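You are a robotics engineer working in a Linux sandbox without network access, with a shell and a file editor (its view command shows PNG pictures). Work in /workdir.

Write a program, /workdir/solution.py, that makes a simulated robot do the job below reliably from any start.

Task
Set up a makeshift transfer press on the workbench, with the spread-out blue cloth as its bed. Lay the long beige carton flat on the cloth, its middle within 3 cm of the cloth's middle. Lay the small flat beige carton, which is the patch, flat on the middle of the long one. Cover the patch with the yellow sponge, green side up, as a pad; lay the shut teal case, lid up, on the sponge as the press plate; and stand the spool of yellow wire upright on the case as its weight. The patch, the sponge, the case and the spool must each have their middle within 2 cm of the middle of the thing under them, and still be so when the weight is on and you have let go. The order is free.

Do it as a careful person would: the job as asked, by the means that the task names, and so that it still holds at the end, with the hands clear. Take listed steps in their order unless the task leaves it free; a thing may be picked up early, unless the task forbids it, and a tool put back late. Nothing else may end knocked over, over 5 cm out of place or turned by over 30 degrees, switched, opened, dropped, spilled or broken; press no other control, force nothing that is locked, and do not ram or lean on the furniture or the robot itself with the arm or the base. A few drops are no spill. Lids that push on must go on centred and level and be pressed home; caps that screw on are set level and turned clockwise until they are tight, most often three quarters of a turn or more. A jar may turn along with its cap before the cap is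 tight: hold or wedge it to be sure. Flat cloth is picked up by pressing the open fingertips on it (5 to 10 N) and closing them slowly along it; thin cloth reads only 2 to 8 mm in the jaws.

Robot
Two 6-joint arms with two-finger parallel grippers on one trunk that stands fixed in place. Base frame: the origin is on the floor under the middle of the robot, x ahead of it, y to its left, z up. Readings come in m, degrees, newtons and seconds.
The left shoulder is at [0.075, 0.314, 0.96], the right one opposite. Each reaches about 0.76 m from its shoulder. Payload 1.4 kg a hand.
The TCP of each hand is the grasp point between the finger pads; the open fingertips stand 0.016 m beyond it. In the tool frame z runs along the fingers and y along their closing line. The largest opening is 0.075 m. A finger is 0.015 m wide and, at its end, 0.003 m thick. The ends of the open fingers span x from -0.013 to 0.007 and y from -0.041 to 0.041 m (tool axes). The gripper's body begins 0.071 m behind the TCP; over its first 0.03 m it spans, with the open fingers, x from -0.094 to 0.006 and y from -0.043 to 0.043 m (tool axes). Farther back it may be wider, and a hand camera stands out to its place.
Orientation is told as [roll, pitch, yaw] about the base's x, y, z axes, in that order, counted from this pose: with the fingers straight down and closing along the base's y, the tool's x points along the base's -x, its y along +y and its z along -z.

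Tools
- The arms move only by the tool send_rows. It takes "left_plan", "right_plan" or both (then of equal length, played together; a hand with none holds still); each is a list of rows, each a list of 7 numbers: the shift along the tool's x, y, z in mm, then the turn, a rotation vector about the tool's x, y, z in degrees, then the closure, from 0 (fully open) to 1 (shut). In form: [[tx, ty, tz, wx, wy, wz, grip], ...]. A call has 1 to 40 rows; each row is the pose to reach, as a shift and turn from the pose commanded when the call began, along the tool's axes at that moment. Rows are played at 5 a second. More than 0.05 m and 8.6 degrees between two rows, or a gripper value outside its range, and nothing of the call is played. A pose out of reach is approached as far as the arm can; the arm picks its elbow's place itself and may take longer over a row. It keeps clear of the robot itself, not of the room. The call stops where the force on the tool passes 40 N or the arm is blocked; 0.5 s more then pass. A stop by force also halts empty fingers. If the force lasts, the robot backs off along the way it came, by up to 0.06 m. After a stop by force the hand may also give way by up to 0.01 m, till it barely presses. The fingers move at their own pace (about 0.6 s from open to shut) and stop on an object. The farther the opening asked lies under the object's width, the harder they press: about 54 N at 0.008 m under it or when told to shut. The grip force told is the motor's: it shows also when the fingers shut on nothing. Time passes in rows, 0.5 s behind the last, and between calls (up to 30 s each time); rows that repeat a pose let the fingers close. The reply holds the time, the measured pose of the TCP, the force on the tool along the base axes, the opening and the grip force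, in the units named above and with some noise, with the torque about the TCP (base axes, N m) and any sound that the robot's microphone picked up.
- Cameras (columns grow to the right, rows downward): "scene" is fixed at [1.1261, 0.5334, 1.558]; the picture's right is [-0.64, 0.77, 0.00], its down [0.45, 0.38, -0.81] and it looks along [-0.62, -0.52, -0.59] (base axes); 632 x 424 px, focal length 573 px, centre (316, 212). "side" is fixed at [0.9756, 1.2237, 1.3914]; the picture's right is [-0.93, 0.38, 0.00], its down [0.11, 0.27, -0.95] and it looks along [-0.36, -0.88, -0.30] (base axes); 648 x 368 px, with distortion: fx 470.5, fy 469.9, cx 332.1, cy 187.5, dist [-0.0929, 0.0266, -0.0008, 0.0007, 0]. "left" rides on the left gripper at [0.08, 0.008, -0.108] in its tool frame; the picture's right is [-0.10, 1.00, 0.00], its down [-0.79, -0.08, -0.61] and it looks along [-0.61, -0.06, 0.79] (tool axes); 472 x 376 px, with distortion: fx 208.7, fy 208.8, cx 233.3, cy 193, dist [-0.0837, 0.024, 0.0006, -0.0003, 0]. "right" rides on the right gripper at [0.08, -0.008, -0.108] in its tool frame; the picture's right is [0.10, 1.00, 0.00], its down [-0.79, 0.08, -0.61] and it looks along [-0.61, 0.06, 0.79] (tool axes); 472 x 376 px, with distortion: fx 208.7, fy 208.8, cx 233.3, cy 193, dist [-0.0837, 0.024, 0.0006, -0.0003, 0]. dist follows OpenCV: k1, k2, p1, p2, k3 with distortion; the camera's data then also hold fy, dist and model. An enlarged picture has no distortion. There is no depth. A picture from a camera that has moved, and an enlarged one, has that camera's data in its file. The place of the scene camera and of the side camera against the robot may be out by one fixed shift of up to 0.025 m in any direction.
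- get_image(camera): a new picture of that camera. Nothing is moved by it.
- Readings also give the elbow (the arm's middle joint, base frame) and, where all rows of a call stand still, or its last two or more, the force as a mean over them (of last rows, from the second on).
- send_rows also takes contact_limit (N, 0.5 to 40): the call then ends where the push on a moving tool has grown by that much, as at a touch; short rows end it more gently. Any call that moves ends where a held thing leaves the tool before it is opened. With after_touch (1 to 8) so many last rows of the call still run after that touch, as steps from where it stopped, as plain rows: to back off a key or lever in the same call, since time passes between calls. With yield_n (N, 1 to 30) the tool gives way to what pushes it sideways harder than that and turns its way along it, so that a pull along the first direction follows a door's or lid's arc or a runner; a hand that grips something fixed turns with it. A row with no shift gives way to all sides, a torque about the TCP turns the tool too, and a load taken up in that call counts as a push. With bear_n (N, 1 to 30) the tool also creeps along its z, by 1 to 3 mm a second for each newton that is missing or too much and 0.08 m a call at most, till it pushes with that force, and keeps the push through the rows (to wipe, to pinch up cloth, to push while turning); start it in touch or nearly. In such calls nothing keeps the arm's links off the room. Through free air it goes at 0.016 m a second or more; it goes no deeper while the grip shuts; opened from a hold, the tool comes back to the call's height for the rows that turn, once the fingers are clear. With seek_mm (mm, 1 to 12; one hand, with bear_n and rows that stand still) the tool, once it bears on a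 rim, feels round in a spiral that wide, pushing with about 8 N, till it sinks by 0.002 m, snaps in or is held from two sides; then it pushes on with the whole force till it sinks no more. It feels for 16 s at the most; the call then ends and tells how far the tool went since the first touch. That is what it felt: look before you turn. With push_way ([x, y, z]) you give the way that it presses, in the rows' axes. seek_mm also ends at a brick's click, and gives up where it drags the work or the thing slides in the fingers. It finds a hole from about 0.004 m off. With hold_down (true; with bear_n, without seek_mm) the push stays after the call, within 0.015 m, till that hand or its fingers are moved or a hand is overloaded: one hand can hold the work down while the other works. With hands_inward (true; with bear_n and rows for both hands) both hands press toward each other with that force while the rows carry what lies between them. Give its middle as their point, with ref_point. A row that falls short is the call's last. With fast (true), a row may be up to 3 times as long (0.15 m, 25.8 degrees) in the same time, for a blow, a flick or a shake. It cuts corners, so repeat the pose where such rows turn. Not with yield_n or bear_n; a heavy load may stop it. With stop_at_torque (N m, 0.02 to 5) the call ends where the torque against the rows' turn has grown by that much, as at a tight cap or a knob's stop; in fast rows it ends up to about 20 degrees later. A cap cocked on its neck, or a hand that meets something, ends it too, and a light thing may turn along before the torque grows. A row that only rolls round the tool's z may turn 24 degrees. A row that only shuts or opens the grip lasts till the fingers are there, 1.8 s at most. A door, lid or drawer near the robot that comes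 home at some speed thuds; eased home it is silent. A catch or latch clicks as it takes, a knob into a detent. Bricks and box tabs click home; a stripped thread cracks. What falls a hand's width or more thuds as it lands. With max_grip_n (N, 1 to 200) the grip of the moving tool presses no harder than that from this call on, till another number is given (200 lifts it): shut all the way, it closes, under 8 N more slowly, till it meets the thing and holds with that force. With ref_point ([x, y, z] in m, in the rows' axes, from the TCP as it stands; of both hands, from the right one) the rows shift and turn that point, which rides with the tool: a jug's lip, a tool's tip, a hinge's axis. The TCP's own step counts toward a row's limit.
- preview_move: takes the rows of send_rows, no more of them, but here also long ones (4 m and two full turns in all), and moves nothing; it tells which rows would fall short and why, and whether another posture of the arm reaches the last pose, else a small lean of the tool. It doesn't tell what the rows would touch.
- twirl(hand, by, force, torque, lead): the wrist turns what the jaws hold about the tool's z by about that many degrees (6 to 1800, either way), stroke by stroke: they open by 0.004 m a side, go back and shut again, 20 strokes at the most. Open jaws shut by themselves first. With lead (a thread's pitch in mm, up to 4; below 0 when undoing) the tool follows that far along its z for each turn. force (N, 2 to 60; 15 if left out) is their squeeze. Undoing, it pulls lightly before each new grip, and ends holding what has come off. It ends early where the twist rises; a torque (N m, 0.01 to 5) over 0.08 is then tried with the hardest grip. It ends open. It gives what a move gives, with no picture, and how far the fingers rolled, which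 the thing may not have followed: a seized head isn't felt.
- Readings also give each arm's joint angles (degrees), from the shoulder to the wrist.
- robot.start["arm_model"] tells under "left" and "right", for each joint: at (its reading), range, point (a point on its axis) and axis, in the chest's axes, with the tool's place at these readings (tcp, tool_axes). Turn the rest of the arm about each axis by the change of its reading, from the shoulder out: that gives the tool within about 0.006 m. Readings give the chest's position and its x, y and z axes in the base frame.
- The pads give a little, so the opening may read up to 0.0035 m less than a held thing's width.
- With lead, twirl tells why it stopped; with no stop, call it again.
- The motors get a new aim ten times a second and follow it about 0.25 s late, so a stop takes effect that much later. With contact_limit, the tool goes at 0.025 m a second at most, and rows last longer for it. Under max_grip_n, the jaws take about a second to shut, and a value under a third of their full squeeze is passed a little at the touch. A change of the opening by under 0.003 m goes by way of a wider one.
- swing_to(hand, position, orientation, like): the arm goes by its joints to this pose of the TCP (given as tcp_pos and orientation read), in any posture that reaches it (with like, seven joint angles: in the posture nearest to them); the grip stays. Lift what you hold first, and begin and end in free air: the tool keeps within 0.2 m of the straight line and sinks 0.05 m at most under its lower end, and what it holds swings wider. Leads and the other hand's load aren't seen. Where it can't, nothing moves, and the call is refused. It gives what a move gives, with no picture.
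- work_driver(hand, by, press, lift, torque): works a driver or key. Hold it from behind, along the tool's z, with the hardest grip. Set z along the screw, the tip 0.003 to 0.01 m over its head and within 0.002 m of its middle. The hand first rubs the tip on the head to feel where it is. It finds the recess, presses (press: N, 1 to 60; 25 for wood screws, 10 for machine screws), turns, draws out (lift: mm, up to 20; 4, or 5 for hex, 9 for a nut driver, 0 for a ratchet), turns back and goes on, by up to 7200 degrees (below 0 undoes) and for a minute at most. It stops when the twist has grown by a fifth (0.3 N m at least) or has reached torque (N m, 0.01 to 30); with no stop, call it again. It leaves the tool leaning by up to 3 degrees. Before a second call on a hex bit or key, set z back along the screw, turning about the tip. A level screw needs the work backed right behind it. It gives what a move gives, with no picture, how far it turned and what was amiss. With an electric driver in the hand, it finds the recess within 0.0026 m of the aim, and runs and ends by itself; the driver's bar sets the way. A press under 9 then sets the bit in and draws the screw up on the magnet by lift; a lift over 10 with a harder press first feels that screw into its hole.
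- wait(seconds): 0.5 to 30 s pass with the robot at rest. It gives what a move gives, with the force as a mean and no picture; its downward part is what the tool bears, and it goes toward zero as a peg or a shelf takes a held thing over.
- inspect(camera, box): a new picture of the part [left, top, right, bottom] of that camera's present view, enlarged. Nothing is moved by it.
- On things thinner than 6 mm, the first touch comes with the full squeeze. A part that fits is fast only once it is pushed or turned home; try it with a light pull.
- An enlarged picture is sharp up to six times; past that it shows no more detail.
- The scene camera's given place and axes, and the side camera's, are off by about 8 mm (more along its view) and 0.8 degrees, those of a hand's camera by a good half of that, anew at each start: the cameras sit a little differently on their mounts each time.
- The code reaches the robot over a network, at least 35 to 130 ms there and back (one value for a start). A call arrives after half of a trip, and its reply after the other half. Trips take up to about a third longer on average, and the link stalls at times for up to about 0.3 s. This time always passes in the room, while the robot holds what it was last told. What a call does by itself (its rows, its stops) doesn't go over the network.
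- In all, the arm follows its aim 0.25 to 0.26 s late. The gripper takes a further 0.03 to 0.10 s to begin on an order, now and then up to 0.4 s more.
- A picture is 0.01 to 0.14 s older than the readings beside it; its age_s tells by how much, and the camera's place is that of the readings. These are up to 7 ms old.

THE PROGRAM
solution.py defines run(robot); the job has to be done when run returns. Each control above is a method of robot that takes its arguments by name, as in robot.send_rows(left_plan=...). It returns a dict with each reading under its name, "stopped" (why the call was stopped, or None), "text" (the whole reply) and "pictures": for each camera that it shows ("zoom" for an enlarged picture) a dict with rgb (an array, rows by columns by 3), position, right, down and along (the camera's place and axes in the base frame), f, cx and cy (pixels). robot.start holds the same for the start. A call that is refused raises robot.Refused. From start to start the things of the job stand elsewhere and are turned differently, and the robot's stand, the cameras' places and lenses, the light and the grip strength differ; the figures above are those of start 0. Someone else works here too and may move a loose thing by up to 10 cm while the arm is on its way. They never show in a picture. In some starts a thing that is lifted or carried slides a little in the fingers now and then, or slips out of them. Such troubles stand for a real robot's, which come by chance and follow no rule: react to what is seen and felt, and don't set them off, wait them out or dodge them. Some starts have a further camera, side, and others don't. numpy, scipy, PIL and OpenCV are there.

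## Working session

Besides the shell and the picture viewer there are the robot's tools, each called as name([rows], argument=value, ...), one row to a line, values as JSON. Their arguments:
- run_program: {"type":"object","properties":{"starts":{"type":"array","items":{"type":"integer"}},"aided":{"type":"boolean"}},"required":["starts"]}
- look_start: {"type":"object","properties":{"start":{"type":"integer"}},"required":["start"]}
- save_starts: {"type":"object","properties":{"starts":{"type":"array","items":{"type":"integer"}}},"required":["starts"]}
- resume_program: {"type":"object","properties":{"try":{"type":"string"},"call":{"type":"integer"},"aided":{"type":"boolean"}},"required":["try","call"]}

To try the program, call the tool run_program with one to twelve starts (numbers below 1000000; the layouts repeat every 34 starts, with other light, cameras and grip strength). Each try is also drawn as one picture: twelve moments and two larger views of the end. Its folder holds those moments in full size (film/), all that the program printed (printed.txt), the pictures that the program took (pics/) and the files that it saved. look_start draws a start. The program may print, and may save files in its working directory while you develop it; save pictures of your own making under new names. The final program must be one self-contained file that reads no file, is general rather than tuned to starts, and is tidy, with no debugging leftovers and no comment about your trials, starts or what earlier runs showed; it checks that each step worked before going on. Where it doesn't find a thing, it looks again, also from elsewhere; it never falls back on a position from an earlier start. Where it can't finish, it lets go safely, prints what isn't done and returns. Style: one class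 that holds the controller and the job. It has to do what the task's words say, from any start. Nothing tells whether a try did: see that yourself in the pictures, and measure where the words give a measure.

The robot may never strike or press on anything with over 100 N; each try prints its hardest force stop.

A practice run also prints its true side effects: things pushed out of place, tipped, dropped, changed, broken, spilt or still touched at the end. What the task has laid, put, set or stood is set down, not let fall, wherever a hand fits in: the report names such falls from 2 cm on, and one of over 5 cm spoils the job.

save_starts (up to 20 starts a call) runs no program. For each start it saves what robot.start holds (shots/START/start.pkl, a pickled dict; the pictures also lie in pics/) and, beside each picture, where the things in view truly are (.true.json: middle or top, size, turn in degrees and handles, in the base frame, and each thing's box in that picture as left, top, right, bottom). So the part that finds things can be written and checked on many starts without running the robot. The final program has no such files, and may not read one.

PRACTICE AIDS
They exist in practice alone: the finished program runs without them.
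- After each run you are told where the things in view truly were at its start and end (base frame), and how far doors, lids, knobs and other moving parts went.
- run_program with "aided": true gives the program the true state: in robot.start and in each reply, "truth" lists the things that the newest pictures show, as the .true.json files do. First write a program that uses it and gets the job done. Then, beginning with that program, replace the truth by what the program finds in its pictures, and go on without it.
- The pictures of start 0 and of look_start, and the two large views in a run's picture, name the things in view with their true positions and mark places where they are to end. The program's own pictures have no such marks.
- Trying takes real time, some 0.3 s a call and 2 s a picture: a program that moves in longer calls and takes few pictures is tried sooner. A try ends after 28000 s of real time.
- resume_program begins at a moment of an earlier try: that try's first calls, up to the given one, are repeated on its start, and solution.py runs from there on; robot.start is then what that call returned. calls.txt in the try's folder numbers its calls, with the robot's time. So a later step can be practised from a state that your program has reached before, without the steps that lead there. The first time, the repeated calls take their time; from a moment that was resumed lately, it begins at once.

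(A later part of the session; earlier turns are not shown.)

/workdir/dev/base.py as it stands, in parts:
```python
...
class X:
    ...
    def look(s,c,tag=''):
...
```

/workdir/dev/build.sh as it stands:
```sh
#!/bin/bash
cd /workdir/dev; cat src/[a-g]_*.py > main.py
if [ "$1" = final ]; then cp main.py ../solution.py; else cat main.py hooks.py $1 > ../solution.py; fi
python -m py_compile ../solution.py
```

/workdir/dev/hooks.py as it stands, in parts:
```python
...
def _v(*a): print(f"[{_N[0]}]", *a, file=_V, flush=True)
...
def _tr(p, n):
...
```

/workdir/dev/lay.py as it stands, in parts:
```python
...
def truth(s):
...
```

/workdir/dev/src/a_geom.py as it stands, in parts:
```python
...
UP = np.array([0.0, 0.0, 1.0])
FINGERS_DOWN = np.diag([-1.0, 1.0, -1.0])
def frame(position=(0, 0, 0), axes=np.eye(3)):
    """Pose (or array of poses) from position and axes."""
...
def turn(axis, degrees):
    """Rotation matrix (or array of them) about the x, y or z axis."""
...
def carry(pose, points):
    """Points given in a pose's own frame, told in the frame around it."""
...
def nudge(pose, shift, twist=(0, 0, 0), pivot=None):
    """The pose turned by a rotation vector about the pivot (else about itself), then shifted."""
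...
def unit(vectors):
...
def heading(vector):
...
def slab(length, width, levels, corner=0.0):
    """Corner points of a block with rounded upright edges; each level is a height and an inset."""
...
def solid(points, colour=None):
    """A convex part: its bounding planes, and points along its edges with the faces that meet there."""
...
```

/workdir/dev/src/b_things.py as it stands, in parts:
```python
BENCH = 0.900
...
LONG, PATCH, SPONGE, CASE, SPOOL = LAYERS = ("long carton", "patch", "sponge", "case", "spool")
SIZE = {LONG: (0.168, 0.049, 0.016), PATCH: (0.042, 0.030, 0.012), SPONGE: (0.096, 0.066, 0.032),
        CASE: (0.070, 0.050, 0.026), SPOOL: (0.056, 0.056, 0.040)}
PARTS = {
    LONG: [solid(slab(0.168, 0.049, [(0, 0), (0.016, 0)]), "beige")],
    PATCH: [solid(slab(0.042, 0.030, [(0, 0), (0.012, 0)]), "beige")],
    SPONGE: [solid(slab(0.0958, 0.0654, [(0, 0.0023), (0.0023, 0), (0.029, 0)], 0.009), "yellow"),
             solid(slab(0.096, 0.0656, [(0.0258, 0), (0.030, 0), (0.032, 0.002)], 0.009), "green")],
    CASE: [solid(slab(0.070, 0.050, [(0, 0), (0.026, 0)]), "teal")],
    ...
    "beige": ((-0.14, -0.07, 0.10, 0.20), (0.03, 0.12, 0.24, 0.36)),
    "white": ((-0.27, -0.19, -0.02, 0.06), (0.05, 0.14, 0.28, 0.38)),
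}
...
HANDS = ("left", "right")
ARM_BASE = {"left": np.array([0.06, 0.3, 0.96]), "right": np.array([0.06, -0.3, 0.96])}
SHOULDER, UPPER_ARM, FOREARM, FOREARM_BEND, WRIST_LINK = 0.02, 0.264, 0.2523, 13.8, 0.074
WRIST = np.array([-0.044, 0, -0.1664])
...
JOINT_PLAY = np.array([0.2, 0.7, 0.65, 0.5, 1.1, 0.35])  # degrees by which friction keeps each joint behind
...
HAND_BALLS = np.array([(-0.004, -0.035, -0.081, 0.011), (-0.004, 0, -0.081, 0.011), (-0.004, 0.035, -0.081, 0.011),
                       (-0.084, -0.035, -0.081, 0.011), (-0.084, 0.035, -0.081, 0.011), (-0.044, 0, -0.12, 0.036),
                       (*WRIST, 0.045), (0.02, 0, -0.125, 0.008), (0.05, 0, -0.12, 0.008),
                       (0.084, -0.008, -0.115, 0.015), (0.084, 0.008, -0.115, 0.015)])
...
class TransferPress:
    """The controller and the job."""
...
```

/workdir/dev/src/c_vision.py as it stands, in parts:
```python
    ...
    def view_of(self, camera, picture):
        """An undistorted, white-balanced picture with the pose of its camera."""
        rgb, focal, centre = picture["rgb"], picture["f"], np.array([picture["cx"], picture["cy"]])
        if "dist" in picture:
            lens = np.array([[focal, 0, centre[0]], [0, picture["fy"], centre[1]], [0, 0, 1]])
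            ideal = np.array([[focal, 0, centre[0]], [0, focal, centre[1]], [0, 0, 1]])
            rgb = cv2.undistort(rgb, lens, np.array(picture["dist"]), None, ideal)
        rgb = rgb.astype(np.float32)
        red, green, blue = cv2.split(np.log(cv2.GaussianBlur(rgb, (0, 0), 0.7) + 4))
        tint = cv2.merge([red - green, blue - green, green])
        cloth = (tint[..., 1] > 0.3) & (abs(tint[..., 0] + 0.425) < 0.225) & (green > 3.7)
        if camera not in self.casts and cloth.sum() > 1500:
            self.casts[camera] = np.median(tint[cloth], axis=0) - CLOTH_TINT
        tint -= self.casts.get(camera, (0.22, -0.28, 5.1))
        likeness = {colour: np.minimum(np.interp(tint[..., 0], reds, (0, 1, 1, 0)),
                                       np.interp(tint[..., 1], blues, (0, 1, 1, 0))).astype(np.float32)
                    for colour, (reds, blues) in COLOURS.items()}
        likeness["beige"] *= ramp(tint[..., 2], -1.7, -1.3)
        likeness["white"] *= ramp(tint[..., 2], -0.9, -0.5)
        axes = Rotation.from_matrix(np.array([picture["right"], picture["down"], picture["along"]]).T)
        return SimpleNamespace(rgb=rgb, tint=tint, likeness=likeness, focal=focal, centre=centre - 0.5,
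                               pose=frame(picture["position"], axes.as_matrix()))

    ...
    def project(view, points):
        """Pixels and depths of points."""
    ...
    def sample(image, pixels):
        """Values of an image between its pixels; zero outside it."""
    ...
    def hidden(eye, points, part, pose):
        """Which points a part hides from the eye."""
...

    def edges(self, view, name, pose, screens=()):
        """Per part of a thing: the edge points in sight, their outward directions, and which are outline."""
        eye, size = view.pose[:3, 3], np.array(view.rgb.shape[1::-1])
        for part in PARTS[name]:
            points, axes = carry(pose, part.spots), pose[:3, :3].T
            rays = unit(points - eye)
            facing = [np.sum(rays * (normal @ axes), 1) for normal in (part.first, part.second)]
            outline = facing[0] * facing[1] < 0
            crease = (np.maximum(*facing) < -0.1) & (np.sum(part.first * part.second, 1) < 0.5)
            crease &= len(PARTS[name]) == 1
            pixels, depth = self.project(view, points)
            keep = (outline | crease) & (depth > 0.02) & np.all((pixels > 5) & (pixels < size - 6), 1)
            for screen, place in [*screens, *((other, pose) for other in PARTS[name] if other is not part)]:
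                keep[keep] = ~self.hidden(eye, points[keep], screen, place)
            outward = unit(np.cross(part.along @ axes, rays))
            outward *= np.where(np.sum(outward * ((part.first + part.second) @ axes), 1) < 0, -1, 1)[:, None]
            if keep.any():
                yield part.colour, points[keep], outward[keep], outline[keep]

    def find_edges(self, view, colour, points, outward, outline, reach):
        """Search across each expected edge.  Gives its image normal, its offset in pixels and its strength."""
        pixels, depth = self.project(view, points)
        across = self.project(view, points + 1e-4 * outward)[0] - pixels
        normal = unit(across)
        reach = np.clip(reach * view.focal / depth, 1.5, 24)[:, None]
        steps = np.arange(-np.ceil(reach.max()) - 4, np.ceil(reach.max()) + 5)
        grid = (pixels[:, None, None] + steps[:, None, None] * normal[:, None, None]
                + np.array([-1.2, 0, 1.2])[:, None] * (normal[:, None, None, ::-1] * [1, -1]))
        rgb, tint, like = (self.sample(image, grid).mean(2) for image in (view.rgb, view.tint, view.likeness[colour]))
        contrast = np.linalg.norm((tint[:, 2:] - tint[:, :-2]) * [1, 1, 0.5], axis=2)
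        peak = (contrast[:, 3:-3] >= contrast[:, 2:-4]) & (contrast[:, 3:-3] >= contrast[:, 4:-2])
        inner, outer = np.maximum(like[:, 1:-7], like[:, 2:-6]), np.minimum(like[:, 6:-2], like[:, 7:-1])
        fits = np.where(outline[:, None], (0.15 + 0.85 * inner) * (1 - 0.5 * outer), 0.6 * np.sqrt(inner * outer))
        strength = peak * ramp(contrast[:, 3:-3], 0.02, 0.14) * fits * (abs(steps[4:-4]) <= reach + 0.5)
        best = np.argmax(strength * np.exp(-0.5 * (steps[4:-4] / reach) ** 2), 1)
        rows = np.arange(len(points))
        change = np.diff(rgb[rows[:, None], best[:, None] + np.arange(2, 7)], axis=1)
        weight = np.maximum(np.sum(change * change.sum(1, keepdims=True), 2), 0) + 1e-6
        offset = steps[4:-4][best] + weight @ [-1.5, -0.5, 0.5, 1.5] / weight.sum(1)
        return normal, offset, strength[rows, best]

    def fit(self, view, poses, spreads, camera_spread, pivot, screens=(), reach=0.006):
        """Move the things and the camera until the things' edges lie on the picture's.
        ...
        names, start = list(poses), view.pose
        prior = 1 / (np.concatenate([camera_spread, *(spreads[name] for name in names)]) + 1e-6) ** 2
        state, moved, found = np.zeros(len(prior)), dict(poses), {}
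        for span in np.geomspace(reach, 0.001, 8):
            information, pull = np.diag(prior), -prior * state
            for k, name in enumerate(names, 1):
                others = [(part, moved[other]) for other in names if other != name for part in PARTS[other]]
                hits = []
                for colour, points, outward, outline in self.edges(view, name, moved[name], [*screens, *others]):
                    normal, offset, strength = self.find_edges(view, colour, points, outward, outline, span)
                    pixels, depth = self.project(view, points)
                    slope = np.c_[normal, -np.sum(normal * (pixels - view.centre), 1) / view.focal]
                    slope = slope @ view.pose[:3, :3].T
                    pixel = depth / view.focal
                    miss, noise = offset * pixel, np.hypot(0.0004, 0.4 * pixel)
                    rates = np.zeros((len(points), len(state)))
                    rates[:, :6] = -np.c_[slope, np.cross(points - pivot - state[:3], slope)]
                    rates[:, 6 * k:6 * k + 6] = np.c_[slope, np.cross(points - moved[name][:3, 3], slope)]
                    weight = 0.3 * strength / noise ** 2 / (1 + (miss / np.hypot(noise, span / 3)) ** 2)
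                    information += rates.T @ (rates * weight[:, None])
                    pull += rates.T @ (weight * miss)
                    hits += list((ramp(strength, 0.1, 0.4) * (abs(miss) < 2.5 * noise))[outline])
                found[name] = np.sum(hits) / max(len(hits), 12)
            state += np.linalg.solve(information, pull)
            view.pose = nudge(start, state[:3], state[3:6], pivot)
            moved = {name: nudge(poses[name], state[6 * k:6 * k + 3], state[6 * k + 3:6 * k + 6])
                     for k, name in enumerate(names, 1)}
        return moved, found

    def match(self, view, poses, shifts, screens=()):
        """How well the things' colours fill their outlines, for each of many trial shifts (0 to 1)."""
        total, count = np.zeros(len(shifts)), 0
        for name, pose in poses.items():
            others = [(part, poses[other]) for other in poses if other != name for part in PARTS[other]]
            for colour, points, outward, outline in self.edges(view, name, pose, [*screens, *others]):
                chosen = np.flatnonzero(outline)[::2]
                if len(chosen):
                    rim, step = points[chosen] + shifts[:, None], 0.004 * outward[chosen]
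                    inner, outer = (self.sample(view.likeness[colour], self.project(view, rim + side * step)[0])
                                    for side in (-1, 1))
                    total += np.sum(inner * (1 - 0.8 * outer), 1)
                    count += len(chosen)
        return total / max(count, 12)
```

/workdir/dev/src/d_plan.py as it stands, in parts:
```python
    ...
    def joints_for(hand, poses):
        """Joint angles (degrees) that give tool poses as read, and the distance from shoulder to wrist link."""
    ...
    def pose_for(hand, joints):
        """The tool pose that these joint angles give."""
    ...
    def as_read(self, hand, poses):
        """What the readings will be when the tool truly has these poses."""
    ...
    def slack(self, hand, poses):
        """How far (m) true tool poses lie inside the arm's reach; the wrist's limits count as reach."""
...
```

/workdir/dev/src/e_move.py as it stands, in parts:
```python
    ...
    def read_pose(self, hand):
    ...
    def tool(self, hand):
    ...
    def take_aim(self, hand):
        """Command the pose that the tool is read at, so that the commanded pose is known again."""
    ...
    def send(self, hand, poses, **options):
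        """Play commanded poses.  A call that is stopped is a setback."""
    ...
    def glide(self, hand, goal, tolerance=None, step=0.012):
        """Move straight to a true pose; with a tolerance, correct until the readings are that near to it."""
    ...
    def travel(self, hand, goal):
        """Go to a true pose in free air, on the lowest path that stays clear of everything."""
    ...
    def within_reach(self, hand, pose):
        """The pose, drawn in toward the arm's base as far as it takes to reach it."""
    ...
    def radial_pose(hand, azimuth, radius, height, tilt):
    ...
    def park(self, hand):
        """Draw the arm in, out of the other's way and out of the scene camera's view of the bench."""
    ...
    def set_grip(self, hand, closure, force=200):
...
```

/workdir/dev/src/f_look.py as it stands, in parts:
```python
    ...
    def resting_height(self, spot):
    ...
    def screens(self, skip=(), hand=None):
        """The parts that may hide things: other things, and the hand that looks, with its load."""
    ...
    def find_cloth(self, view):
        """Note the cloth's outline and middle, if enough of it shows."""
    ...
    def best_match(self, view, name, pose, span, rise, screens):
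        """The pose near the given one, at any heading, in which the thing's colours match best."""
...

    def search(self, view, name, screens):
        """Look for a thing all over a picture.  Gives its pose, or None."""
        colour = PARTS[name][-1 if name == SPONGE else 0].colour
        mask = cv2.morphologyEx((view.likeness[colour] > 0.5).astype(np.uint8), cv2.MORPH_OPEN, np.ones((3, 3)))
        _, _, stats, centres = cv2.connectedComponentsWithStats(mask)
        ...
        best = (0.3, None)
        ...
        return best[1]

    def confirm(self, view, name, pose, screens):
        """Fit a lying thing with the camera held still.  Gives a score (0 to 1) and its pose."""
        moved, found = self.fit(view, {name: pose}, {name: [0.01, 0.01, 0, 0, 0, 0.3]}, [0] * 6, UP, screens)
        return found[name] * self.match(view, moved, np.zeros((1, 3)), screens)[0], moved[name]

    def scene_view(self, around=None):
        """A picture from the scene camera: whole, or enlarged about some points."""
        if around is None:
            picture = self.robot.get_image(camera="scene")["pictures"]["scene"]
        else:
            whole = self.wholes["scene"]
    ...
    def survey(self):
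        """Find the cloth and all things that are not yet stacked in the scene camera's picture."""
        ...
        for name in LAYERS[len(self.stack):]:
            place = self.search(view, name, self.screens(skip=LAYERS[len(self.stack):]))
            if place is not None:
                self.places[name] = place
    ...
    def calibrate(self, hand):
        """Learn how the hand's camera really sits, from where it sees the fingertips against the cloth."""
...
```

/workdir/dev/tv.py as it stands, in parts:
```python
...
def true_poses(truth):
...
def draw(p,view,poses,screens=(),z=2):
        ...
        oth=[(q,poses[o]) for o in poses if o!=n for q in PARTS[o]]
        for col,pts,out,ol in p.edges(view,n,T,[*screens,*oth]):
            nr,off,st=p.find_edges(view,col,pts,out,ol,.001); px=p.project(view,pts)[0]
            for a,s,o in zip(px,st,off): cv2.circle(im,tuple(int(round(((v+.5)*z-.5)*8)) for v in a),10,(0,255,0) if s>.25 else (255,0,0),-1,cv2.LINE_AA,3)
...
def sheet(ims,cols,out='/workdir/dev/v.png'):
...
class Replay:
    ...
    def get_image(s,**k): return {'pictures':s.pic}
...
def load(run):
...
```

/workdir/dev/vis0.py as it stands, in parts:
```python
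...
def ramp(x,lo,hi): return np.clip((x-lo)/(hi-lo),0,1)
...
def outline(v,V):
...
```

```bash
cd /workdir/dev; python - <<'EOF'
import re
def sub(f,a,b,c=1):
    s=open(f).read(); assert s.count(a)>=1,(f,a); open(f,'w').write(s.replace(a,b) if c==0 else s.replace(a,b,c))
B='src/b_things.py'; C='src/c_vision.py'; F='src/f_look.py'
sub(B,'''    LONG: [solid(slab(0.168, 0.049, [(0, 0), (0.016, 0)]), "beige")],
    PATCH: [solid(slab(0.042, 0.030, [(0, 0), (0.012, 0)]), "beige")],
''','''    LONG: [solid(slab(0.168, 0.049, [(0, 0), (0.0158, 0.0003)]), "shaded beige"),
           solid(slab(0.168, 0.049, [(0.0157, 0), (0.016, 0)]), "beige")],
    PATCH: [solid(slab(0.042, 0.030, [(0, 0), (0.0118, 0.0003)]), "shaded beige"),
            solid(slab(0.042, 0.030, [(0.0117, 0), (0.012, 0)]), "beige")],
''')
sub(B,'''    "white":''','''    "shaded beige": ((-0.32, -0.20, 0.08, 0.16), (-0.01, 0.07, 0.50, 0.62)),
    "wood": ((-0.15, -0.08, 0.12, 0.20), (-0.25, -0.15, 0.04, 0.11)),
    "white":''')
sub(C,'''        likeness["beige"] *= ramp(tint[..., 2], -1.7, -1.3)
''','''        likeness["beige"] *= ramp(tint[..., 2], -1.6, -0.9)
        likeness["shaded beige"] *= np.interp(tint[..., 2], (-2.3, -1.9, -0.7, -0.4), (0, 1, 1, 0.6))
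''')
s=open(C).read()
a=s.index('    def edges('); b=s.index('    def find_edges(')
s=s[:a]+'''    def edges(self, view, name, pose, screens=()):
        """Per part of a thing: its colour, the points of its outline that are in sight, and their outward ways."""
        eye, size = view.pose[:3, 3], np.array(view.rgb.shape[1::-1])
        for part in PARTS[name]:
            points, axes = carry(pose, part.spots), pose[:3, :3].T
            rays = unit(points - eye)
            pixels, depth = self.project(view, points)
            keep = np.sum(rays * (part.first @ axes), 1) * np.sum(rays * (part.second @ axes), 1) < 0
            keep &= (depth > 0.02) & np.all((pixels > 5) & (pixels < size - 6), 1)
            for screen, place in [*screens, *((other, pose) for other in PARTS[name] if other is not part)]:
                keep[keep] = ~self.hidden(eye, points[keep], screen, place)
            outward = unit(np.cross(part.along @ axes, rays))
            outward *= np.where(np.sum(outward * ((part.first + part.second) @ axes), 1) < 0, -1, 1)[:, None]
            if keep.any():
                yield part.colour, points[keep], outward[keep]

'''+s[b:]
s=s.replace('points, outward, outline, reach','points, outward, reach').replace('points, outward, outline, span','points, outward, span').replace('colour, points, outward, outline in','colour, points, outward in')
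s=s.replace('''        fits = np.where(outline[:, None], (0.15 + 0.85 * inner) * (1 - 0.5 * outer), 0.6 * np.sqrt(inner * outer))
''','''        fits = (0.15 + 0.85 * inner) * (1 - 0.5 * outer)
''')
s=s.replace("hits += list((ramp(strength, 0.1, 0.4) * (abs(miss) < 2.5 * noise))[outline])","hits += list(ramp(strength, 0.1, 0.4) * (abs(miss) < 2.5 * noise))")
a=s.index('                chosen = np.flatnonzero(outline)'); b=s.index('        return total / max(count')
s=s[:a]+'''                rim, step = points[::2] + shifts[:, None], 0.003 * outward[::2]
                image = cv2.merge([view.likeness[colour], view.tint[..., 2]])
                inner, outer = (self.sample(image, self.project(view, rim + side * step)[0]) for side in (-1, 1))
                contrast = np.maximum(1 - outer[..., 0], 0.8 * ramp(abs(inner - outer)[..., 1], 0.1, 0.5))
                total += np.sum(inner[..., 0] * (0.15 + 0.85 * contrast), 1)
                count += len(step)
'''+s[b:]
open(C,'w').write(s)
s=open(F).read()
a=s.index('    def search('); b=s.index('    def confirm(')
s=s[:a]+'''    def likely_places(self, view, name):
        """Poses at which the bench, seen from above, shows the thing's top with bare ground around it."""
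        length, width, height = SIZE[name]
        grid = np.mgrid[0.15:1.05:0.004, -0.9:0.7:0.004, BENCH + height:1].squeeze().transpose(1, 2, 0)
        pixels = self.project(view, grid)[0]
        top = self.sample(view.likeness[PARTS[name][-1].colour], pixels)
        ground = self.sample(np.maximum(view.likeness["wood"], view.likeness["blue"]), pixels)
        offsets = np.mgrid[-0.1:0.101:0.004, -0.1:0.101:0.004].transpose(1, 2, 0)
        yaws, scores = np.arange(0, 180, 10), []
        for yaw in yaws:
            beyond = np.max(abs(offsets @ turn("z", yaw)[:2, :2]) - [length / 2, width / 2], -1)
            inside, ring = beyond < -0.002, (beyond > 0.002) & (beyond < 0.016)
            scores.append(cv2.filter2D(top, -1, inside / inside.sum())
                          * cv2.filter2D(0.3 * (1 - top) + 0.7 * ground, -1, ring / ring.sum()))
        best = np.max(scores, 0)
        peaks = np.argwhere((best == cv2.dilate(best, np.ones((15, 15)))) & (best > 0.1))
        for row, column in sorted(peaks, key=lambda peak: -best[tuple(peak)])[:4]:
            spot = grid[row, column]
            yaw = yaws[np.argmax([score[row, column] for score in scores])]
            yield frame([*spot[:2], self.resting_height(spot)], turn("z", yaw))

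    def search(self, view, name, screens):
        """Look for a thing all over a picture.  Gives a score (0 to 1) and its pose."""
        best = (0, None)
        for pose in self.likely_places(view, name):
            pose = self.best_match(view, name, pose, 0.012, 0, screens)[1]
            best = max(best, self.confirm(view, name, pose, screens), key=lambda pair: pair[0])
        return best

'''+s[b:]
s=s.replace('''            place = self.search(view, name, self.screens(skip=LAYERS[len(self.stack):]))
            if place is not None:''','''            score, place = self.search(view, name, self.screens(skip=LAYERS[len(self.stack):]))
            if score > 0.3:''')
open(F,'w').write(s)
sub('tv.py','for col,pts,out,ol in','for col,pts,out in'); sub('tv.py','pts,out,ol,.001','pts,out,.001')
EOF
./build.sh; cat > t5.py <<'EOF'
# candidate scores in the scene pictures
from tv import *
from lay import truth
for s in map(int,sys.argv[1:]) if sys.argv[1:] else range(40):
    st=pickle.load(open(f'/workdir/shots/{s}/start.pkl','rb')); p=TransferPress(Replay(st)); v=p.wholes['scene']; p.find_cloth(v); B=true_poses(truth(s).values()); o=f'{s:2d} '; t=time.time()
    for n in LAYERS:
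        good=bad=0
        for T in p.likely_places(v,n):
            sc,T=p.confirm(v,n,p.best_match(v,n,T,.012,0,[])[1],[])
            if np.linalg.norm((T-B[n])[:2,3])<.045: good=max(good,sc)
            else: bad=max(bad,sc)
        o+=f'{n[:4]} {good:.2f}/{bad:.2f}{"!" if good<max(bad+.1,.4) else " "} '
    print(o,f'{time.time()-t:.1f}s')
EOF
python t5.py
```

```text
 0 long 0.42/0.12  patc 0.58/0.21  spon 0.66/0.00  case 0.29/0.00! spoo 0.90/0.05   1.1s
 1 long 0.57/0.14  patc 0.59/0.23  spon 0.84/0.00  case 0.60/0.00  spoo 0.93/0.06   1.1s
 2 long 0.61/0.12  patc 0.68/0.24  spon 0.60/0.00  case 0.58/0.00  spoo 0.86/0.10   1.3s
 3 long 0.77/0.28  patc 0.70/0.26  spon 0.74/0.02  case 0.90/0.00  spoo 0.85/0.10   1.2s
 4 long 0.66/0.12  patc 0.35/0.29! spon 0.54/0.02  case 0.67/0.00  spoo 0.84/0.11   1.2s
 5 long 0.44/0.16  patc 0.67/0.30  spon 0.65/0.00  case 0.25/0.00! spoo 0.73/0.06   1.2s
 6 long 0.64/0.12  patc 0.60/0.31  spon 0.77/0.00  case 0.74/0.00  spoo 0.93/0.07   1.2s
 7 long 0.50/0.17  patc 0.67/0.27  spon 0.62/0.00  case 0.26/0.00! spoo 0.85/0.07   1.2s
 8 long 0.41/0.16  patc 0.68/0.26  spon 0.40/0.00  case 0.24/0.00! spoo 0.56/0.06   1.2s
 9 long 0.68/0.14  patc 0.63/0.30  spon 0.75/0.04  case 0.78/0.00  spoo 0.00/0.10!  1.2s
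10 long 0.52/0.09  patc 0.55/0.31  spon 0.42/0.00  case 0.39/0.00! spoo 0.81/0.14   1.2s
11 long 0.53/0.28  patc 0.68/0.31  spon 0.00/0.52! case 0.39/0.00! spoo 0.00/0.64!  1.2s
12 long 0.60/0.13  patc 0.69/0.23  spon 0.50/0.00  case 0.58/0.00  spoo 0.88/0.09   1.2s
13 long 0.67/0.13  patc 0.76/0.27  spon 0.88/0.17  case 0.88/0.00  spoo 0.91/0.08   1.2s
14 long 0.62/0.12  patc 0.63/0.26  spon 0.72/0.02  case 0.61/0.00  spoo 0.87/0.10   1.2s
15 long 0.57/0.09  patc 0.66/0.23  spon 0.49/0.10  case 0.50/0.00  spoo 0.00/0.13!  1.0s
16 long 0.56/0.14  patc 0.69/0.26  spon 0.35/0.00! case 0.29/0.00! spoo 0.85/0.12   1.0s
17 long 0.35/0.13! patc 0.52/0.18  spon 0.50/0.02  case 0.51/0.00  spoo 0.75/0.11   1.1s
18 long 0.59/0.13  patc 0.60/0.38  spon 0.67/0.16  case 0.67/0.00  spoo 0.79/0.09   1.1s
19 long 0.53/0.11  patc 0.54/0.24  spon 0.62/0.00  case 0.53/0.00  spoo 0.91/0.07   1.1s
20 long 0.71/0.11  patc 0.75/0.36  spon 0.66/0.09  case 0.96/0.00  spoo 0.00/0.11!  1.2s
21 long 0.76/0.28  patc 0.59/0.33  spon 0.67/0.01  case 0.88/0.00  spoo 0.82/0.12   1.1s
22 long 0.43/0.27  patc 0.56/0.31  spon 0.34/0.03! case 0.18/0.00! spoo 0.59/0.11   1.2s
23 long 0.57/0.14  patc 0.68/0.23  spon 0.73/0.05  case 0.51/0.00  spoo 0.87/0.11   1.3s
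24 long 0.52/0.22  patc 0.57/0.28  spon 0.59/0.00  case 0.33/0.00! spoo 0.74/0.10   1.2s
25 long 0.64/0.20  patc 0.75/0.20  spon 0.79/0.00  case 0.60/0.00  spoo 0.88/0.09   1.1s
26 long 0.66/0.38  patc 0.73/0.22  spon 0.73/0.00  case 0.19/0.00! spoo 0.88/0.08   1.2s
27 long 0.67/0.22  patc 0.63/0.29  spon 0.80/0.00  case 0.00/0.11! spoo 0.92/0.05   1.2s
28 long 0.68/0.28  patc 0.80/0.27  spon 0.88/0.00  case 0.89/0.00  spoo 0.93/0.07   1.3s
29 long 0.62/0.16  patc 0.49/0.23  spon 0.57/0.06  case 0.59/0.00  spoo 0.82/0.08   1.2s
30 long 0.60/0.14  patc 0.62/0.23  spon 0.92/0.00  case 0.71/0.07  spoo 0.89/0.06   1.2s
31 long 0.59/0.12  patc 0.71/0.25  spon 0.73/0.04  case 0.40/0.00  spoo 0.91/0.15   1.1s
32 long 0.70/0.18  patc 0.67/0.25  spon 0.54/0.00  case 0.82/0.00  spoo 0.91/0.08   1.2s
33 long 0.67/0.14  patc 0.61/0.34  spon 0.00/0.41! case 0.46/0.00  spoo 0.00/0.67!  1.2s
34 long 0.52/0.15  patc 0.47/0.20  spon 0.65/0.00  case 0.44/0.00  spoo 0.89/0.07   1.1s
35 long 0.89/0.19  patc 0.73/0.33  spon 0.93/0.00  case 0.96/0.00  spoo 0.92/0.09   1.2s
36 long 0.61/0.20  patc 0.66/0.28  spon 0.64/0.00  case 0.80/0.00  spoo 0.78/0.10   1.1s
37 long 0.53/0.13  patc 0.59/0.28  spon 0.62/0.00  case 0.50/0.00  spoo 0.88/0.08   1.2s
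38 long 0.56/0.11  patc 0.53/0.23  spon 0.46/0.03  case 0.21/0.00! spoo 0.80/0.08   1.2s
39 long 0.50/0.12  patc 0.66/0.19  spon 0.79/0.00  case 0.85/0.00  spoo 0.86/0.08   1.1s
```

```bash
cd /workdir/dev; cat > t6.py <<'EOF'
from tv import *
from lay import truth
ims=[]
for s,n in [(5,CASE),(7,CASE),(26,CASE),(27,CASE),(22,CASE),(9,SPOOL),(15,SPOOL),(20,SPOOL),(11,SPOOL),(16,SPONGE),(17,LONG),(4,PATCH)]:
    st=pickle.load(open(f'/workdir/shots/{s}/start.pkl','rb')); p=TransferPress(Replay(st)); v=p.wholes['scene']; p.find_cloth(v); B=true_poses(truth(s).values())
    sc,T=p.search(v,n,[]); im=draw(p,v,{n:T},z=4); c=(p.project(v,B[n][:3,3][None])[0][0]*4).astype(int); im=np.pad(im,((170,170),(170,170),(0,0)))[c[1]:c[1]+340,c[0]:c[0]+340].copy()
    q=p.project(v,carry(T,np.array([[0,0,SIZE[n][2]]])))[0][0].astype(int); print(s,n,round(sc,2),(T-B[n])[:3,3]*1000,v.tint[q[1],q[0]],v.rgb[q[1],q[0]])
    cv2.putText(im,str(s),(4,16),0,.5,(255,255,0)); ims.append(im)
sheet(ims,4)
EOF
python t6.py
```

```text
5 case 0.25 [ 22.58 -19.24  -0.  ] [-1.45  0.26  0.01] [ 36. 151. 158.]
7 case 0.26 [ -9.72 -23.93  -0.  ] [-1.37  0.26 -0.03] [ 39. 148. 152.]
26 case 0.19 [ 4.84  3.5  -0.  ] [-1.4   0.26  0.01] [ 35. 133. 137.]
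27 case 0.11 [ 46.46 -10.58   0.  ] [-1.39  0.25 -0.04] [ 39. 153. 160.]
22 case 0.18 [-11.41 -10.17  -0.  ] [-1.22  0.26  0.03] [ 46. 148. 151.]
9 spool 0.1 [ 55.82 578.8   -0.  ] [-0.04  0.16  0.08] [168. 157. 147.]
15 spool 0.13 [112.42 598.66  -0.  ] [-0.04  0.16  0.07] [166. 146. 134.]
20 spool 0.11 [-54.09 578.34  -0.  ] [-0.05  0.16  0.05] [182. 158. 139.]
11 spool 0.64 [-4.78 54.11 -0.  ] [-0.11  0.18  0.23] [167. 169. 162.]
16 sponge 0.35 [15.63 10.66 -0.  ] [-0.58 -0.14 -0.81] [39. 63. 43.]
17 long carton 0.35 [-9.64 -7.79  0.  ] [-0.05  0.17  0.07] [208. 187. 173.]
4 patch 0.35 [19.45  1.12 -0.  ] [-0.02  0.14 -0.34] [129. 108.  94.]
```

View /workdir/dev/v.png

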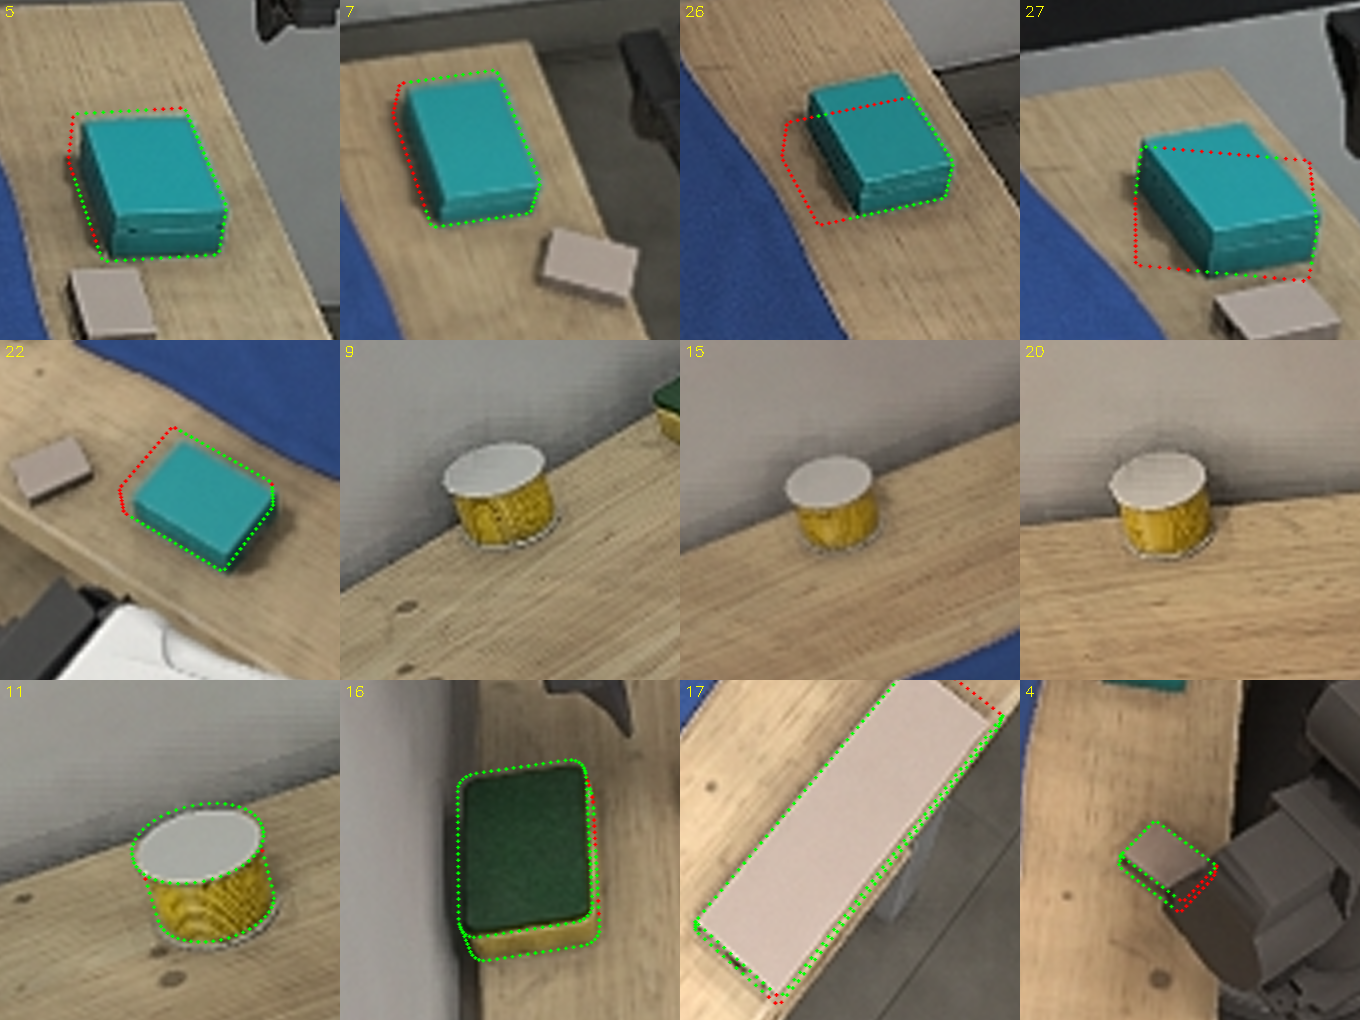

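```bash
cd /workdir/dev; cat > ed.py <<'EOF'
def sub(f,a,b):
    f='/workdir/dev/'+f; s=open(f).read(); assert s.count(a)==1,(f,s.count(a),a); open(f,'w').write(s.replace(a,b))
def swap(f,name,new):
    """replace a method by new text"""
    import re
    f='/workdir/dev/'+f; s=open(f).read(); m=re.search(r'(    @staticmethod\n)?    def '+name+r'\(.*?(?=\n    @staticmethod|\n    def |\n    # ---|\n\ndef |\Z)',s,re.S); assert m,name
    open(f,'w').write(s[:m.start()]+new.strip('\n')+'\n'+s[m.end():])
A,B,C,D,E,F,G=['src/'+n+'.py' for n in 'a_geom b_things c_vision d_plan e_move f_look g_job'.split()]
EOF
python - <<'EOF'
from ed import *
swap(F,'likely_places','''
    def likely_places(self, view, name):
        """Poses at which the bench, seen from above, shows the thing's top, its flank, and bare ground around."""
        length, width, height = SIZE[name]
        grid = np.mgrid[0.15:1.05:0.004, -0.9:0.7:0.004, BENCH + height:1].squeeze().transpose(1, 2, 0)
        pixels = self.project(view, grid)[0]
        top, flank, wood, cloth = (self.sample(view.likeness[colour], pixels)
                                   for colour in (PARTS[name][-1].colour, PARTS[name][0].colour, "wood", "blue"))
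        around = (1 - top) * (0.3 + 0.7 * np.max([flank, wood, cloth], 0))
        offsets = np.mgrid[-0.1:0.101:0.004, -0.1:0.101:0.004].transpose(1, 2, 0)
        yaws, scores = np.arange(0, 180, 10), []
        for yaw in yaws:
            beyond = np.max(abs(offsets @ turn("z", yaw)[:2, :2]) - [length / 2, width / 2], -1)
            inside, ring = (mask / mask.sum() for mask in (beyond < -0.002, (beyond > 0.002) & (beyond < 0.016)))
            scores.append(cv2.filter2D(top, -1, inside) * cv2.filter2D(around, -1, ring)
                          * (0.4 + 0.6 * ramp(cv2.filter2D(flank, -1, ring), 0, 0.1)))
        best = np.max(scores, 0)
        peaks = np.argwhere((best == cv2.dilate(best, np.ones((15, 15)))) & (best > 0.08))
        for row, column in sorted(peaks, key=lambda peak: -best[tuple(peak)])[:4]:
            spot = grid[row, column]
            yaw = yaws[np.argmax([score[row, column] for score in scores])]
            yield frame([*spot[:2], self.resting_height(spot)], turn("z", yaw))
''')
swap(F,'search','''
    def search(self, view, name, screens):
        """Look for a thing all over a picture.  Gives a score (0 to 1) and its pose."""
        best = (0, None)
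        for pose in self.likely_places(view, name):
            for guess in (pose, self.best_match(view, name, pose, 0.012, 0, screens)[1]):
                best = max(best, self.confirm(view, name, guess, screens), key=lambda pair: pair[0])
        return best
''')
swap(F,'confirm','''
    def confirm(self, view, name, pose, screens):
        """Fit a lying thing in a picture whose camera may be nearer or farther than thought.  Gives a score
        (0 to 1) and the thing's pose."""
        moved, found = self.fit(view, {name: pose}, {name: [0.04, 0.04, 0.03, 0, 0, 0.3]}, [0] * 6, UP, screens, 0.008)
        ray = moved[name][:3, 3] + SIZE[name][2] / 2 * UP - view.pose[:3, 3]
        rise = pose[2, 3] - moved[name][2, 3]
        score = found[name] * self.match(view, moved, np.zeros((1, 3)), screens)[0] * ramp(abs(rise), 0.09, 0.05)
        return score, nudge(moved[name], ray * rise / ray[2])
''')
EOF
./build.sh; sed -i 's/sc,T=p.confirm(v,n,p.best_match(v,n,T,.012,0,\[\])\[1\],\[\])/sc,T=max([p.confirm(v,n,g,[]) for g in (T,p.best_match(v,n,T,.012,0,[])[1])],key=lambda x:x[0])/; s/<.045/<.065/' t5.py; python t5.py | grep '!'; python t5.py 1 2 3
```

```text
 4 long 0.84/0.12  patc 0.37/0.25! spon 0.75/0.00  case 0.89/0.00  spoo 0.89/0.13   2.0s
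 1 long 0.67/0.14  patc 0.63/0.27  spon 0.94/0.00  case 0.86/0.00  spoo 0.94/0.07   1.5s
 2 long 0.70/0.14  patc 0.70/0.28  spon 0.79/0.00  case 1.00/0.00  spoo 0.95/0.11   1.5s
 3 long 0.79/0.30  patc 0.71/0.26  spon 0.72/0.03  case 0.95/0.00  spoo 0.85/0.10   1.5s
```

```bash
cd /workdir/dev; cat > x1.py <<'EOF'

KP = np.array([80, 80, 80, 10, 10, 10.])
def _pull_pose(p, hand, spot, tilt, roll):
    axes = turn("z", heading(spot - ARM_BASE[hand])) @ turn("y", -tilt) @ FINGERS_DOWN @ turn("z", roll)
    off = np.degrees(np.arcsin(((axes @ WRIST) @ np.cross(UP, unit((spot - ARM_BASE[hand]) * [1, 1, 0]))) / np.hypot(*(spot - ARM_BASE[hand])[:2])))
    axes = turn("z", -off) @ axes
    tips = np.array([(x, y, 0.016) for x in (-0.002, 0.006) for y in (-0.003, 0.003)]) @ axes.T
    return frame(spot - tips[tips[:, 2].argmin()], axes)
def _work(p):
    for hand in HANDS:
        p.take_aim(hand)
        start = p.tool(hand)
        radius = np.hypot(*(start[:2, 3] - ARM_BASE[hand][:2]))
        p.glide(hand, p.radial_pose(hand, p.homes[hand], radius, max(start[2, 3], 1.02), 30), step=0.025)
        p.park(hand)
    p.survey()
    dist = lambda n, h: np.hypot(*(p.places[n][:3, 3] - ARM_BASE[h])[:2])
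    name, hand = max([(LONG, 'left'), (SPOOL, 'right')], key=lambda x: dist(*x))
    p.calibrate(hand)
    for press in (1.5, 3, 5):
        az = heading(p.places[name][:3, 3] - ARM_BASE[hand])
        p.travel(hand, p.within_reach(hand, p.radial_pose(hand, az, dist(name, hand) - 0.09, 1.0, 45)))
        p.look(hand, [name], 0.05); p.look(hand, [name], 0.008)
        p.set_grip(hand, 1.0, 10)
        T = p.places[name]; inward = unit((ARM_BASE[hand] - T[:3, 3]) * [1, 1, 0])
        if name == LONG:
            inward = T[:3, 0] * np.sign(T[:3, 0] @ inward); spot = T[:3, 3] + 0.064 * inward + 0.016 * UP
        else: spot = T[:3, 3] + 0.003 * inward + 0.04 * UP
        sign = -1 if hand == 'left' else 1
        best = None
        for roll in (30, 45, 60, 70):
            for tilt in range(46, 80, 2):
                for sg in (-1, 1):
                    P = _pull_pose(p, hand, spot, tilt, sg * roll)
                    low = np.min(carry(P, HAND_BALLS[:, :3])[:, 2] - HAND_BALLS[:, 3]) - BENCH
                    sl = p.slack(hand, nudge(P, 0.01 * UP))
                    c = -min(sl, 0.008) * 1000 - min(low, 0.02) * 300 + tilt * 0.05 + roll * 0.02
                    if best is None or c < best[0]: best = c, P, tilt, sg * roll, low, sl
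        c, P, tilt, roll, low, sl = best
        _v('pull', name, press, tilt, roll, low, sl)
        p.travel(hand, p.within_reach(hand, nudge(P, 0.03 * UP)))
        p.glide(hand, p.within_reach(hand, nudge(P, 0.012 * UP)), 0.002)
        p.look(hand, [name], 0.012)
        P = _pull_pose(p, hand, spot, tilt, roll)
        p.glide(hand, p.within_reach(hand, nudge(P, 0.004 * UP)), 0.002)
        have = p.joints_for(hand, p.read_pose(hand))[0]; lead = p.joints_for(hand, p.aims[hand])[0] - have - 0.7 * JOINT_PLAY * p.headings[hand]
        def go(poses, forces, tag):
            cmds = []
            for T, f in zip(poses, forces):
                q = p.joints_for(hand, p.as_read(hand, T))[0]
                dz = np.array([p.pose_for(hand, q + 0.01 * e)[2, 3] - p.pose_for(hand, q)[2, 3] for e in np.eye(6)]) / np.radians(0.01)
                q = q + lead - np.degrees(f * dz / KP); q[2] = max(q[2], FOREARM_BEND + 3)
                cmds.append(p.pose_for(hand, q))
            p.send(hand, np.array(cmds))
            T = p.tool(hand)
            _v(tag, 'miss', (T - poses[-1])[:3, 3] * 1000, 'tilt', np.degrees(np.arccos(-T[2, 2])).round(1), 'dq', q - p.joints_for(hand, p.read_pose(hand))[0], 'F', p.readings[hand + '_contact_force'], p.readings[hand + '_torque'])
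        go([P] * 5, np.linspace(0, press, 5), 'press')
        p.robot.get_image(camera='scene'); _v('    ', _tr(p, name))
        go([nudge(P, s * inward) for s in np.linspace(0, 0.03, 9)], [press] * 9, 'drag')
        p.robot.get_image(camera='scene'); _v('    ', _tr(p, name))
        Q = nudge(P, 0.03 * inward)
        go([Q] * 4 + [nudge(Q, h * UP) for h in (0.005, 0.012, 0.02, 0.03)], [press * .7, press * .4, 0, 0, 0, 0, 0, 0], 'off')
        p.headings[hand] *= 0
        p.robot.get_image(camera='scene'); _v('    ', _tr(p, name))
        p.travel(hand, p.within_reach(hand, p.radial_pose(hand, az, dist(name, hand) - 0.12, 1.0, 45)))
        p.set_grip(hand, 0.0)
        p.survey()
TransferPress.work = _work
EOF
./build.sh x1.py
```

```text
(no output)
```

run_program(starts=[5,4,30], aided=true)

```text
start 5: the program ran to its end; ended at 122 s after 82 calls; force stops 0; side effects: none; picture: runs/010_start5/film.png
truly, at the start (base frame, m): test leads carton middle [0.83, 0.187, 0.908], turned 90.0 degrees; microfibre cloth middle [0.574, -0.069, 0.903], its own corners [[0.754, -0.224, 0.903], [0.727, 0.099, 0.904], [0.405, 0.079, 0.903], [0.431, -0.243, 0.905]], 100% lying open; bits carton middle [0.646, 0.122, 0.906], turned -90.0 degrees; sponge middle [0.559, -0.344, 0.916]; teal bit case middle [0.572, 0.155, 0.908], turned 90.0 degrees; small yellow wire spool middle [0.75, -0.33, 0.92], turned 97.0 degrees; bit case lid middle [0.572, 0.155, 0.921], turned 90.0 degrees
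truly, at the end (base frame, m): test leads carton middle [0.821, 0.187, 0.908], turned 90.0 degrees; microfibre cloth middle [0.574, -0.069, 0.903], its own corners [[0.754, -0.224, 0.903], [0.727, 0.099, 0.904], [0.405, 0.079, 0.903], [0.431, -0.243, 0.905]], 100% lying open; bits carton middle [0.646, 0.122, 0.906], turned -90.0 degrees; sponge middle [0.559, -0.344, 0.916]; teal bit case middle [0.54, 0.145, 0.908], turned 91.0 degrees; small yellow wire spool middle [0.75, -0.33, 0.92], turned 97.0 degrees; bit case lid middle [0.54, 0.145, 0.921], turned 91.0 degrees; right steel bench drawer middle [0.821, 0.016, 0.778], slid to 0.0 (shut 0.0, open 0.415); pliers middle [1.028, 0.014, 0.908], turned 120.0 degrees
truly, parts that move: right steel bench drawer slides from 0 (shut) to 415 (open) mm: 0 at the start, 0 to 0 on the way, 0 at the end

start 4: the program ran to its end; ended at 116 s after 78 calls; force stops 0; side effects: none; picture: runs/010_start4/film.png
truly, at the start (base frame, m): test leads carton middle [0.609, 0.317, 0.908], turned 135.0 degrees; microfibre cloth middle [0.526, -0.067, 0.903], its own corners [[0.762, -0.049, 0.903], [0.515, 0.16, 0.904], [0.301, -0.082, 0.903], [0.547, -0.291, 0.905]], 100% lying open; bits carton middle [0.443, 0.201, 0.906], turned -168.0 degrees; sponge middle [0.676, -0.315, 0.916]; teal bit case middle [0.349, 0.073, 0.908], turned 135.0 degrees; small yellow wire spool middle [0.806, -0.133, 0.92], turned 143.0 degrees; bit case lid middle [0.349, 0.073, 0.921], turned 135.0 degrees; right steel bench drawer middle [0.64, 0.167, 0.778], slid to 0.0 (shut 0.0, open 0.415); pliers middle [0.771, 0.295, 0.908], turned 165.0 degrees
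truly, at the end (base frame, m): test leads carton middle [0.609, 0.317, 0.908], turned 135.0 degrees; microfibre cloth middle [0.526, -0.067, 0.903], its own corners [[0.762, -0.049, 0.903], [0.515, 0.16, 0.904], [0.301, -0.082, 0.903], [0.547, -0.291, 0.905]], 100% lying open; bits carton middle [0.443, 0.201, 0.906], turned -168.0 degrees; sponge middle [0.676, -0.315, 0.916]; teal bit case middle [0.349, 0.073, 0.908], turned 135.0 degrees; small yellow wire spool middle [0.757, -0.139, 0.92], turned 145.0 degrees; bit case lid middle [0.349, 0.073, 0.921], turned 135.0 degrees; right steel bench drawer middle [0.64, 0.167, 0.778], slid to 0.0 (shut 0.0, open 0.415)
truly, parts that move: right steel bench drawer slides from 0 (shut) to 415 (open) mm: 0 at the start, 0 to 0 on the way, 0 at the end

start 30: the program ran to its end; ended at 82 s after 54 calls; force stops 1, the hardest at 40 N; side effects: none; picture: runs/010_start30/film.png
truly, at the start (base frame, m): test leads carton middle [0.594, 0.376, 0.908], turned 135.0 degrees; microfibre cloth middle [0.526, -0.067, 0.903], its own corners [[0.762, -0.049, 0.903], [0.515, 0.16, 0.904], [0.301, -0.082, 0.903], [0.547, -0.291, 0.905]], 100% lying open; bits carton middle [0.421, 0.134, 0.906], turned 22.0 degrees; sponge middle [0.67, -0.231, 0.916]; teal bit case middle [0.366, 0.091, 0.908], turned 135.0 degrees; small yellow wire spool middle [0.832, -0.235, 0.92], turned -100.0 degrees; bit case lid middle [0.366, 0.091, 0.921], turned 135.0 degrees
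truly, at the end (base frame, m): test leads carton middle [0.594, 0.376, 0.908], turned 135.0 degrees; microfibre cloth middle [0.526, -0.067, 0.903], its own corners [[0.762, -0.049, 0.903], [0.515, 0.16, 0.904], [0.301, -0.082, 0.903], [0.547, -0.291, 0.905]], 100% lying open; bits carton middle [0.421, 0.134, 0.906], turned 22.0 degrees; sponge middle [0.642, -0.234, 0.916]; teal bit case middle [0.366, 0.091, 0.908], turned 135.0 degrees; small yellow wire spool middle [0.869, -0.184, 0.92], turned -97.0 degrees; bit case lid middle [0.366, 0.091, 0.921], turned 135.0 degrees; right steel bench drawer middle [0.64, 0.167, 0.778], slid to 0.0 (shut 0.0, open 0.415)
truly, parts that move: right steel bench drawer slides from 0 (shut) to 415 (open) mm: 0 at the start, 0 to 0 on the way, 0 at the end
ile "solution.py", line 976, in go
    p.send(hand, np.array(cmds))
    ~~~~~~^^^^^^^^^^^^^^^^^^^^^^
  File "solution.py", line 476, in send
    raise Setback(f"the {hand} arm stopped: {reason}")
<run_path>.Setback: the right arm stopped: stopped in row 9 (right hand): the force on the tool passed its limit at 40 N (the readings are from after the stop); the commanded pose is now the measured one
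```

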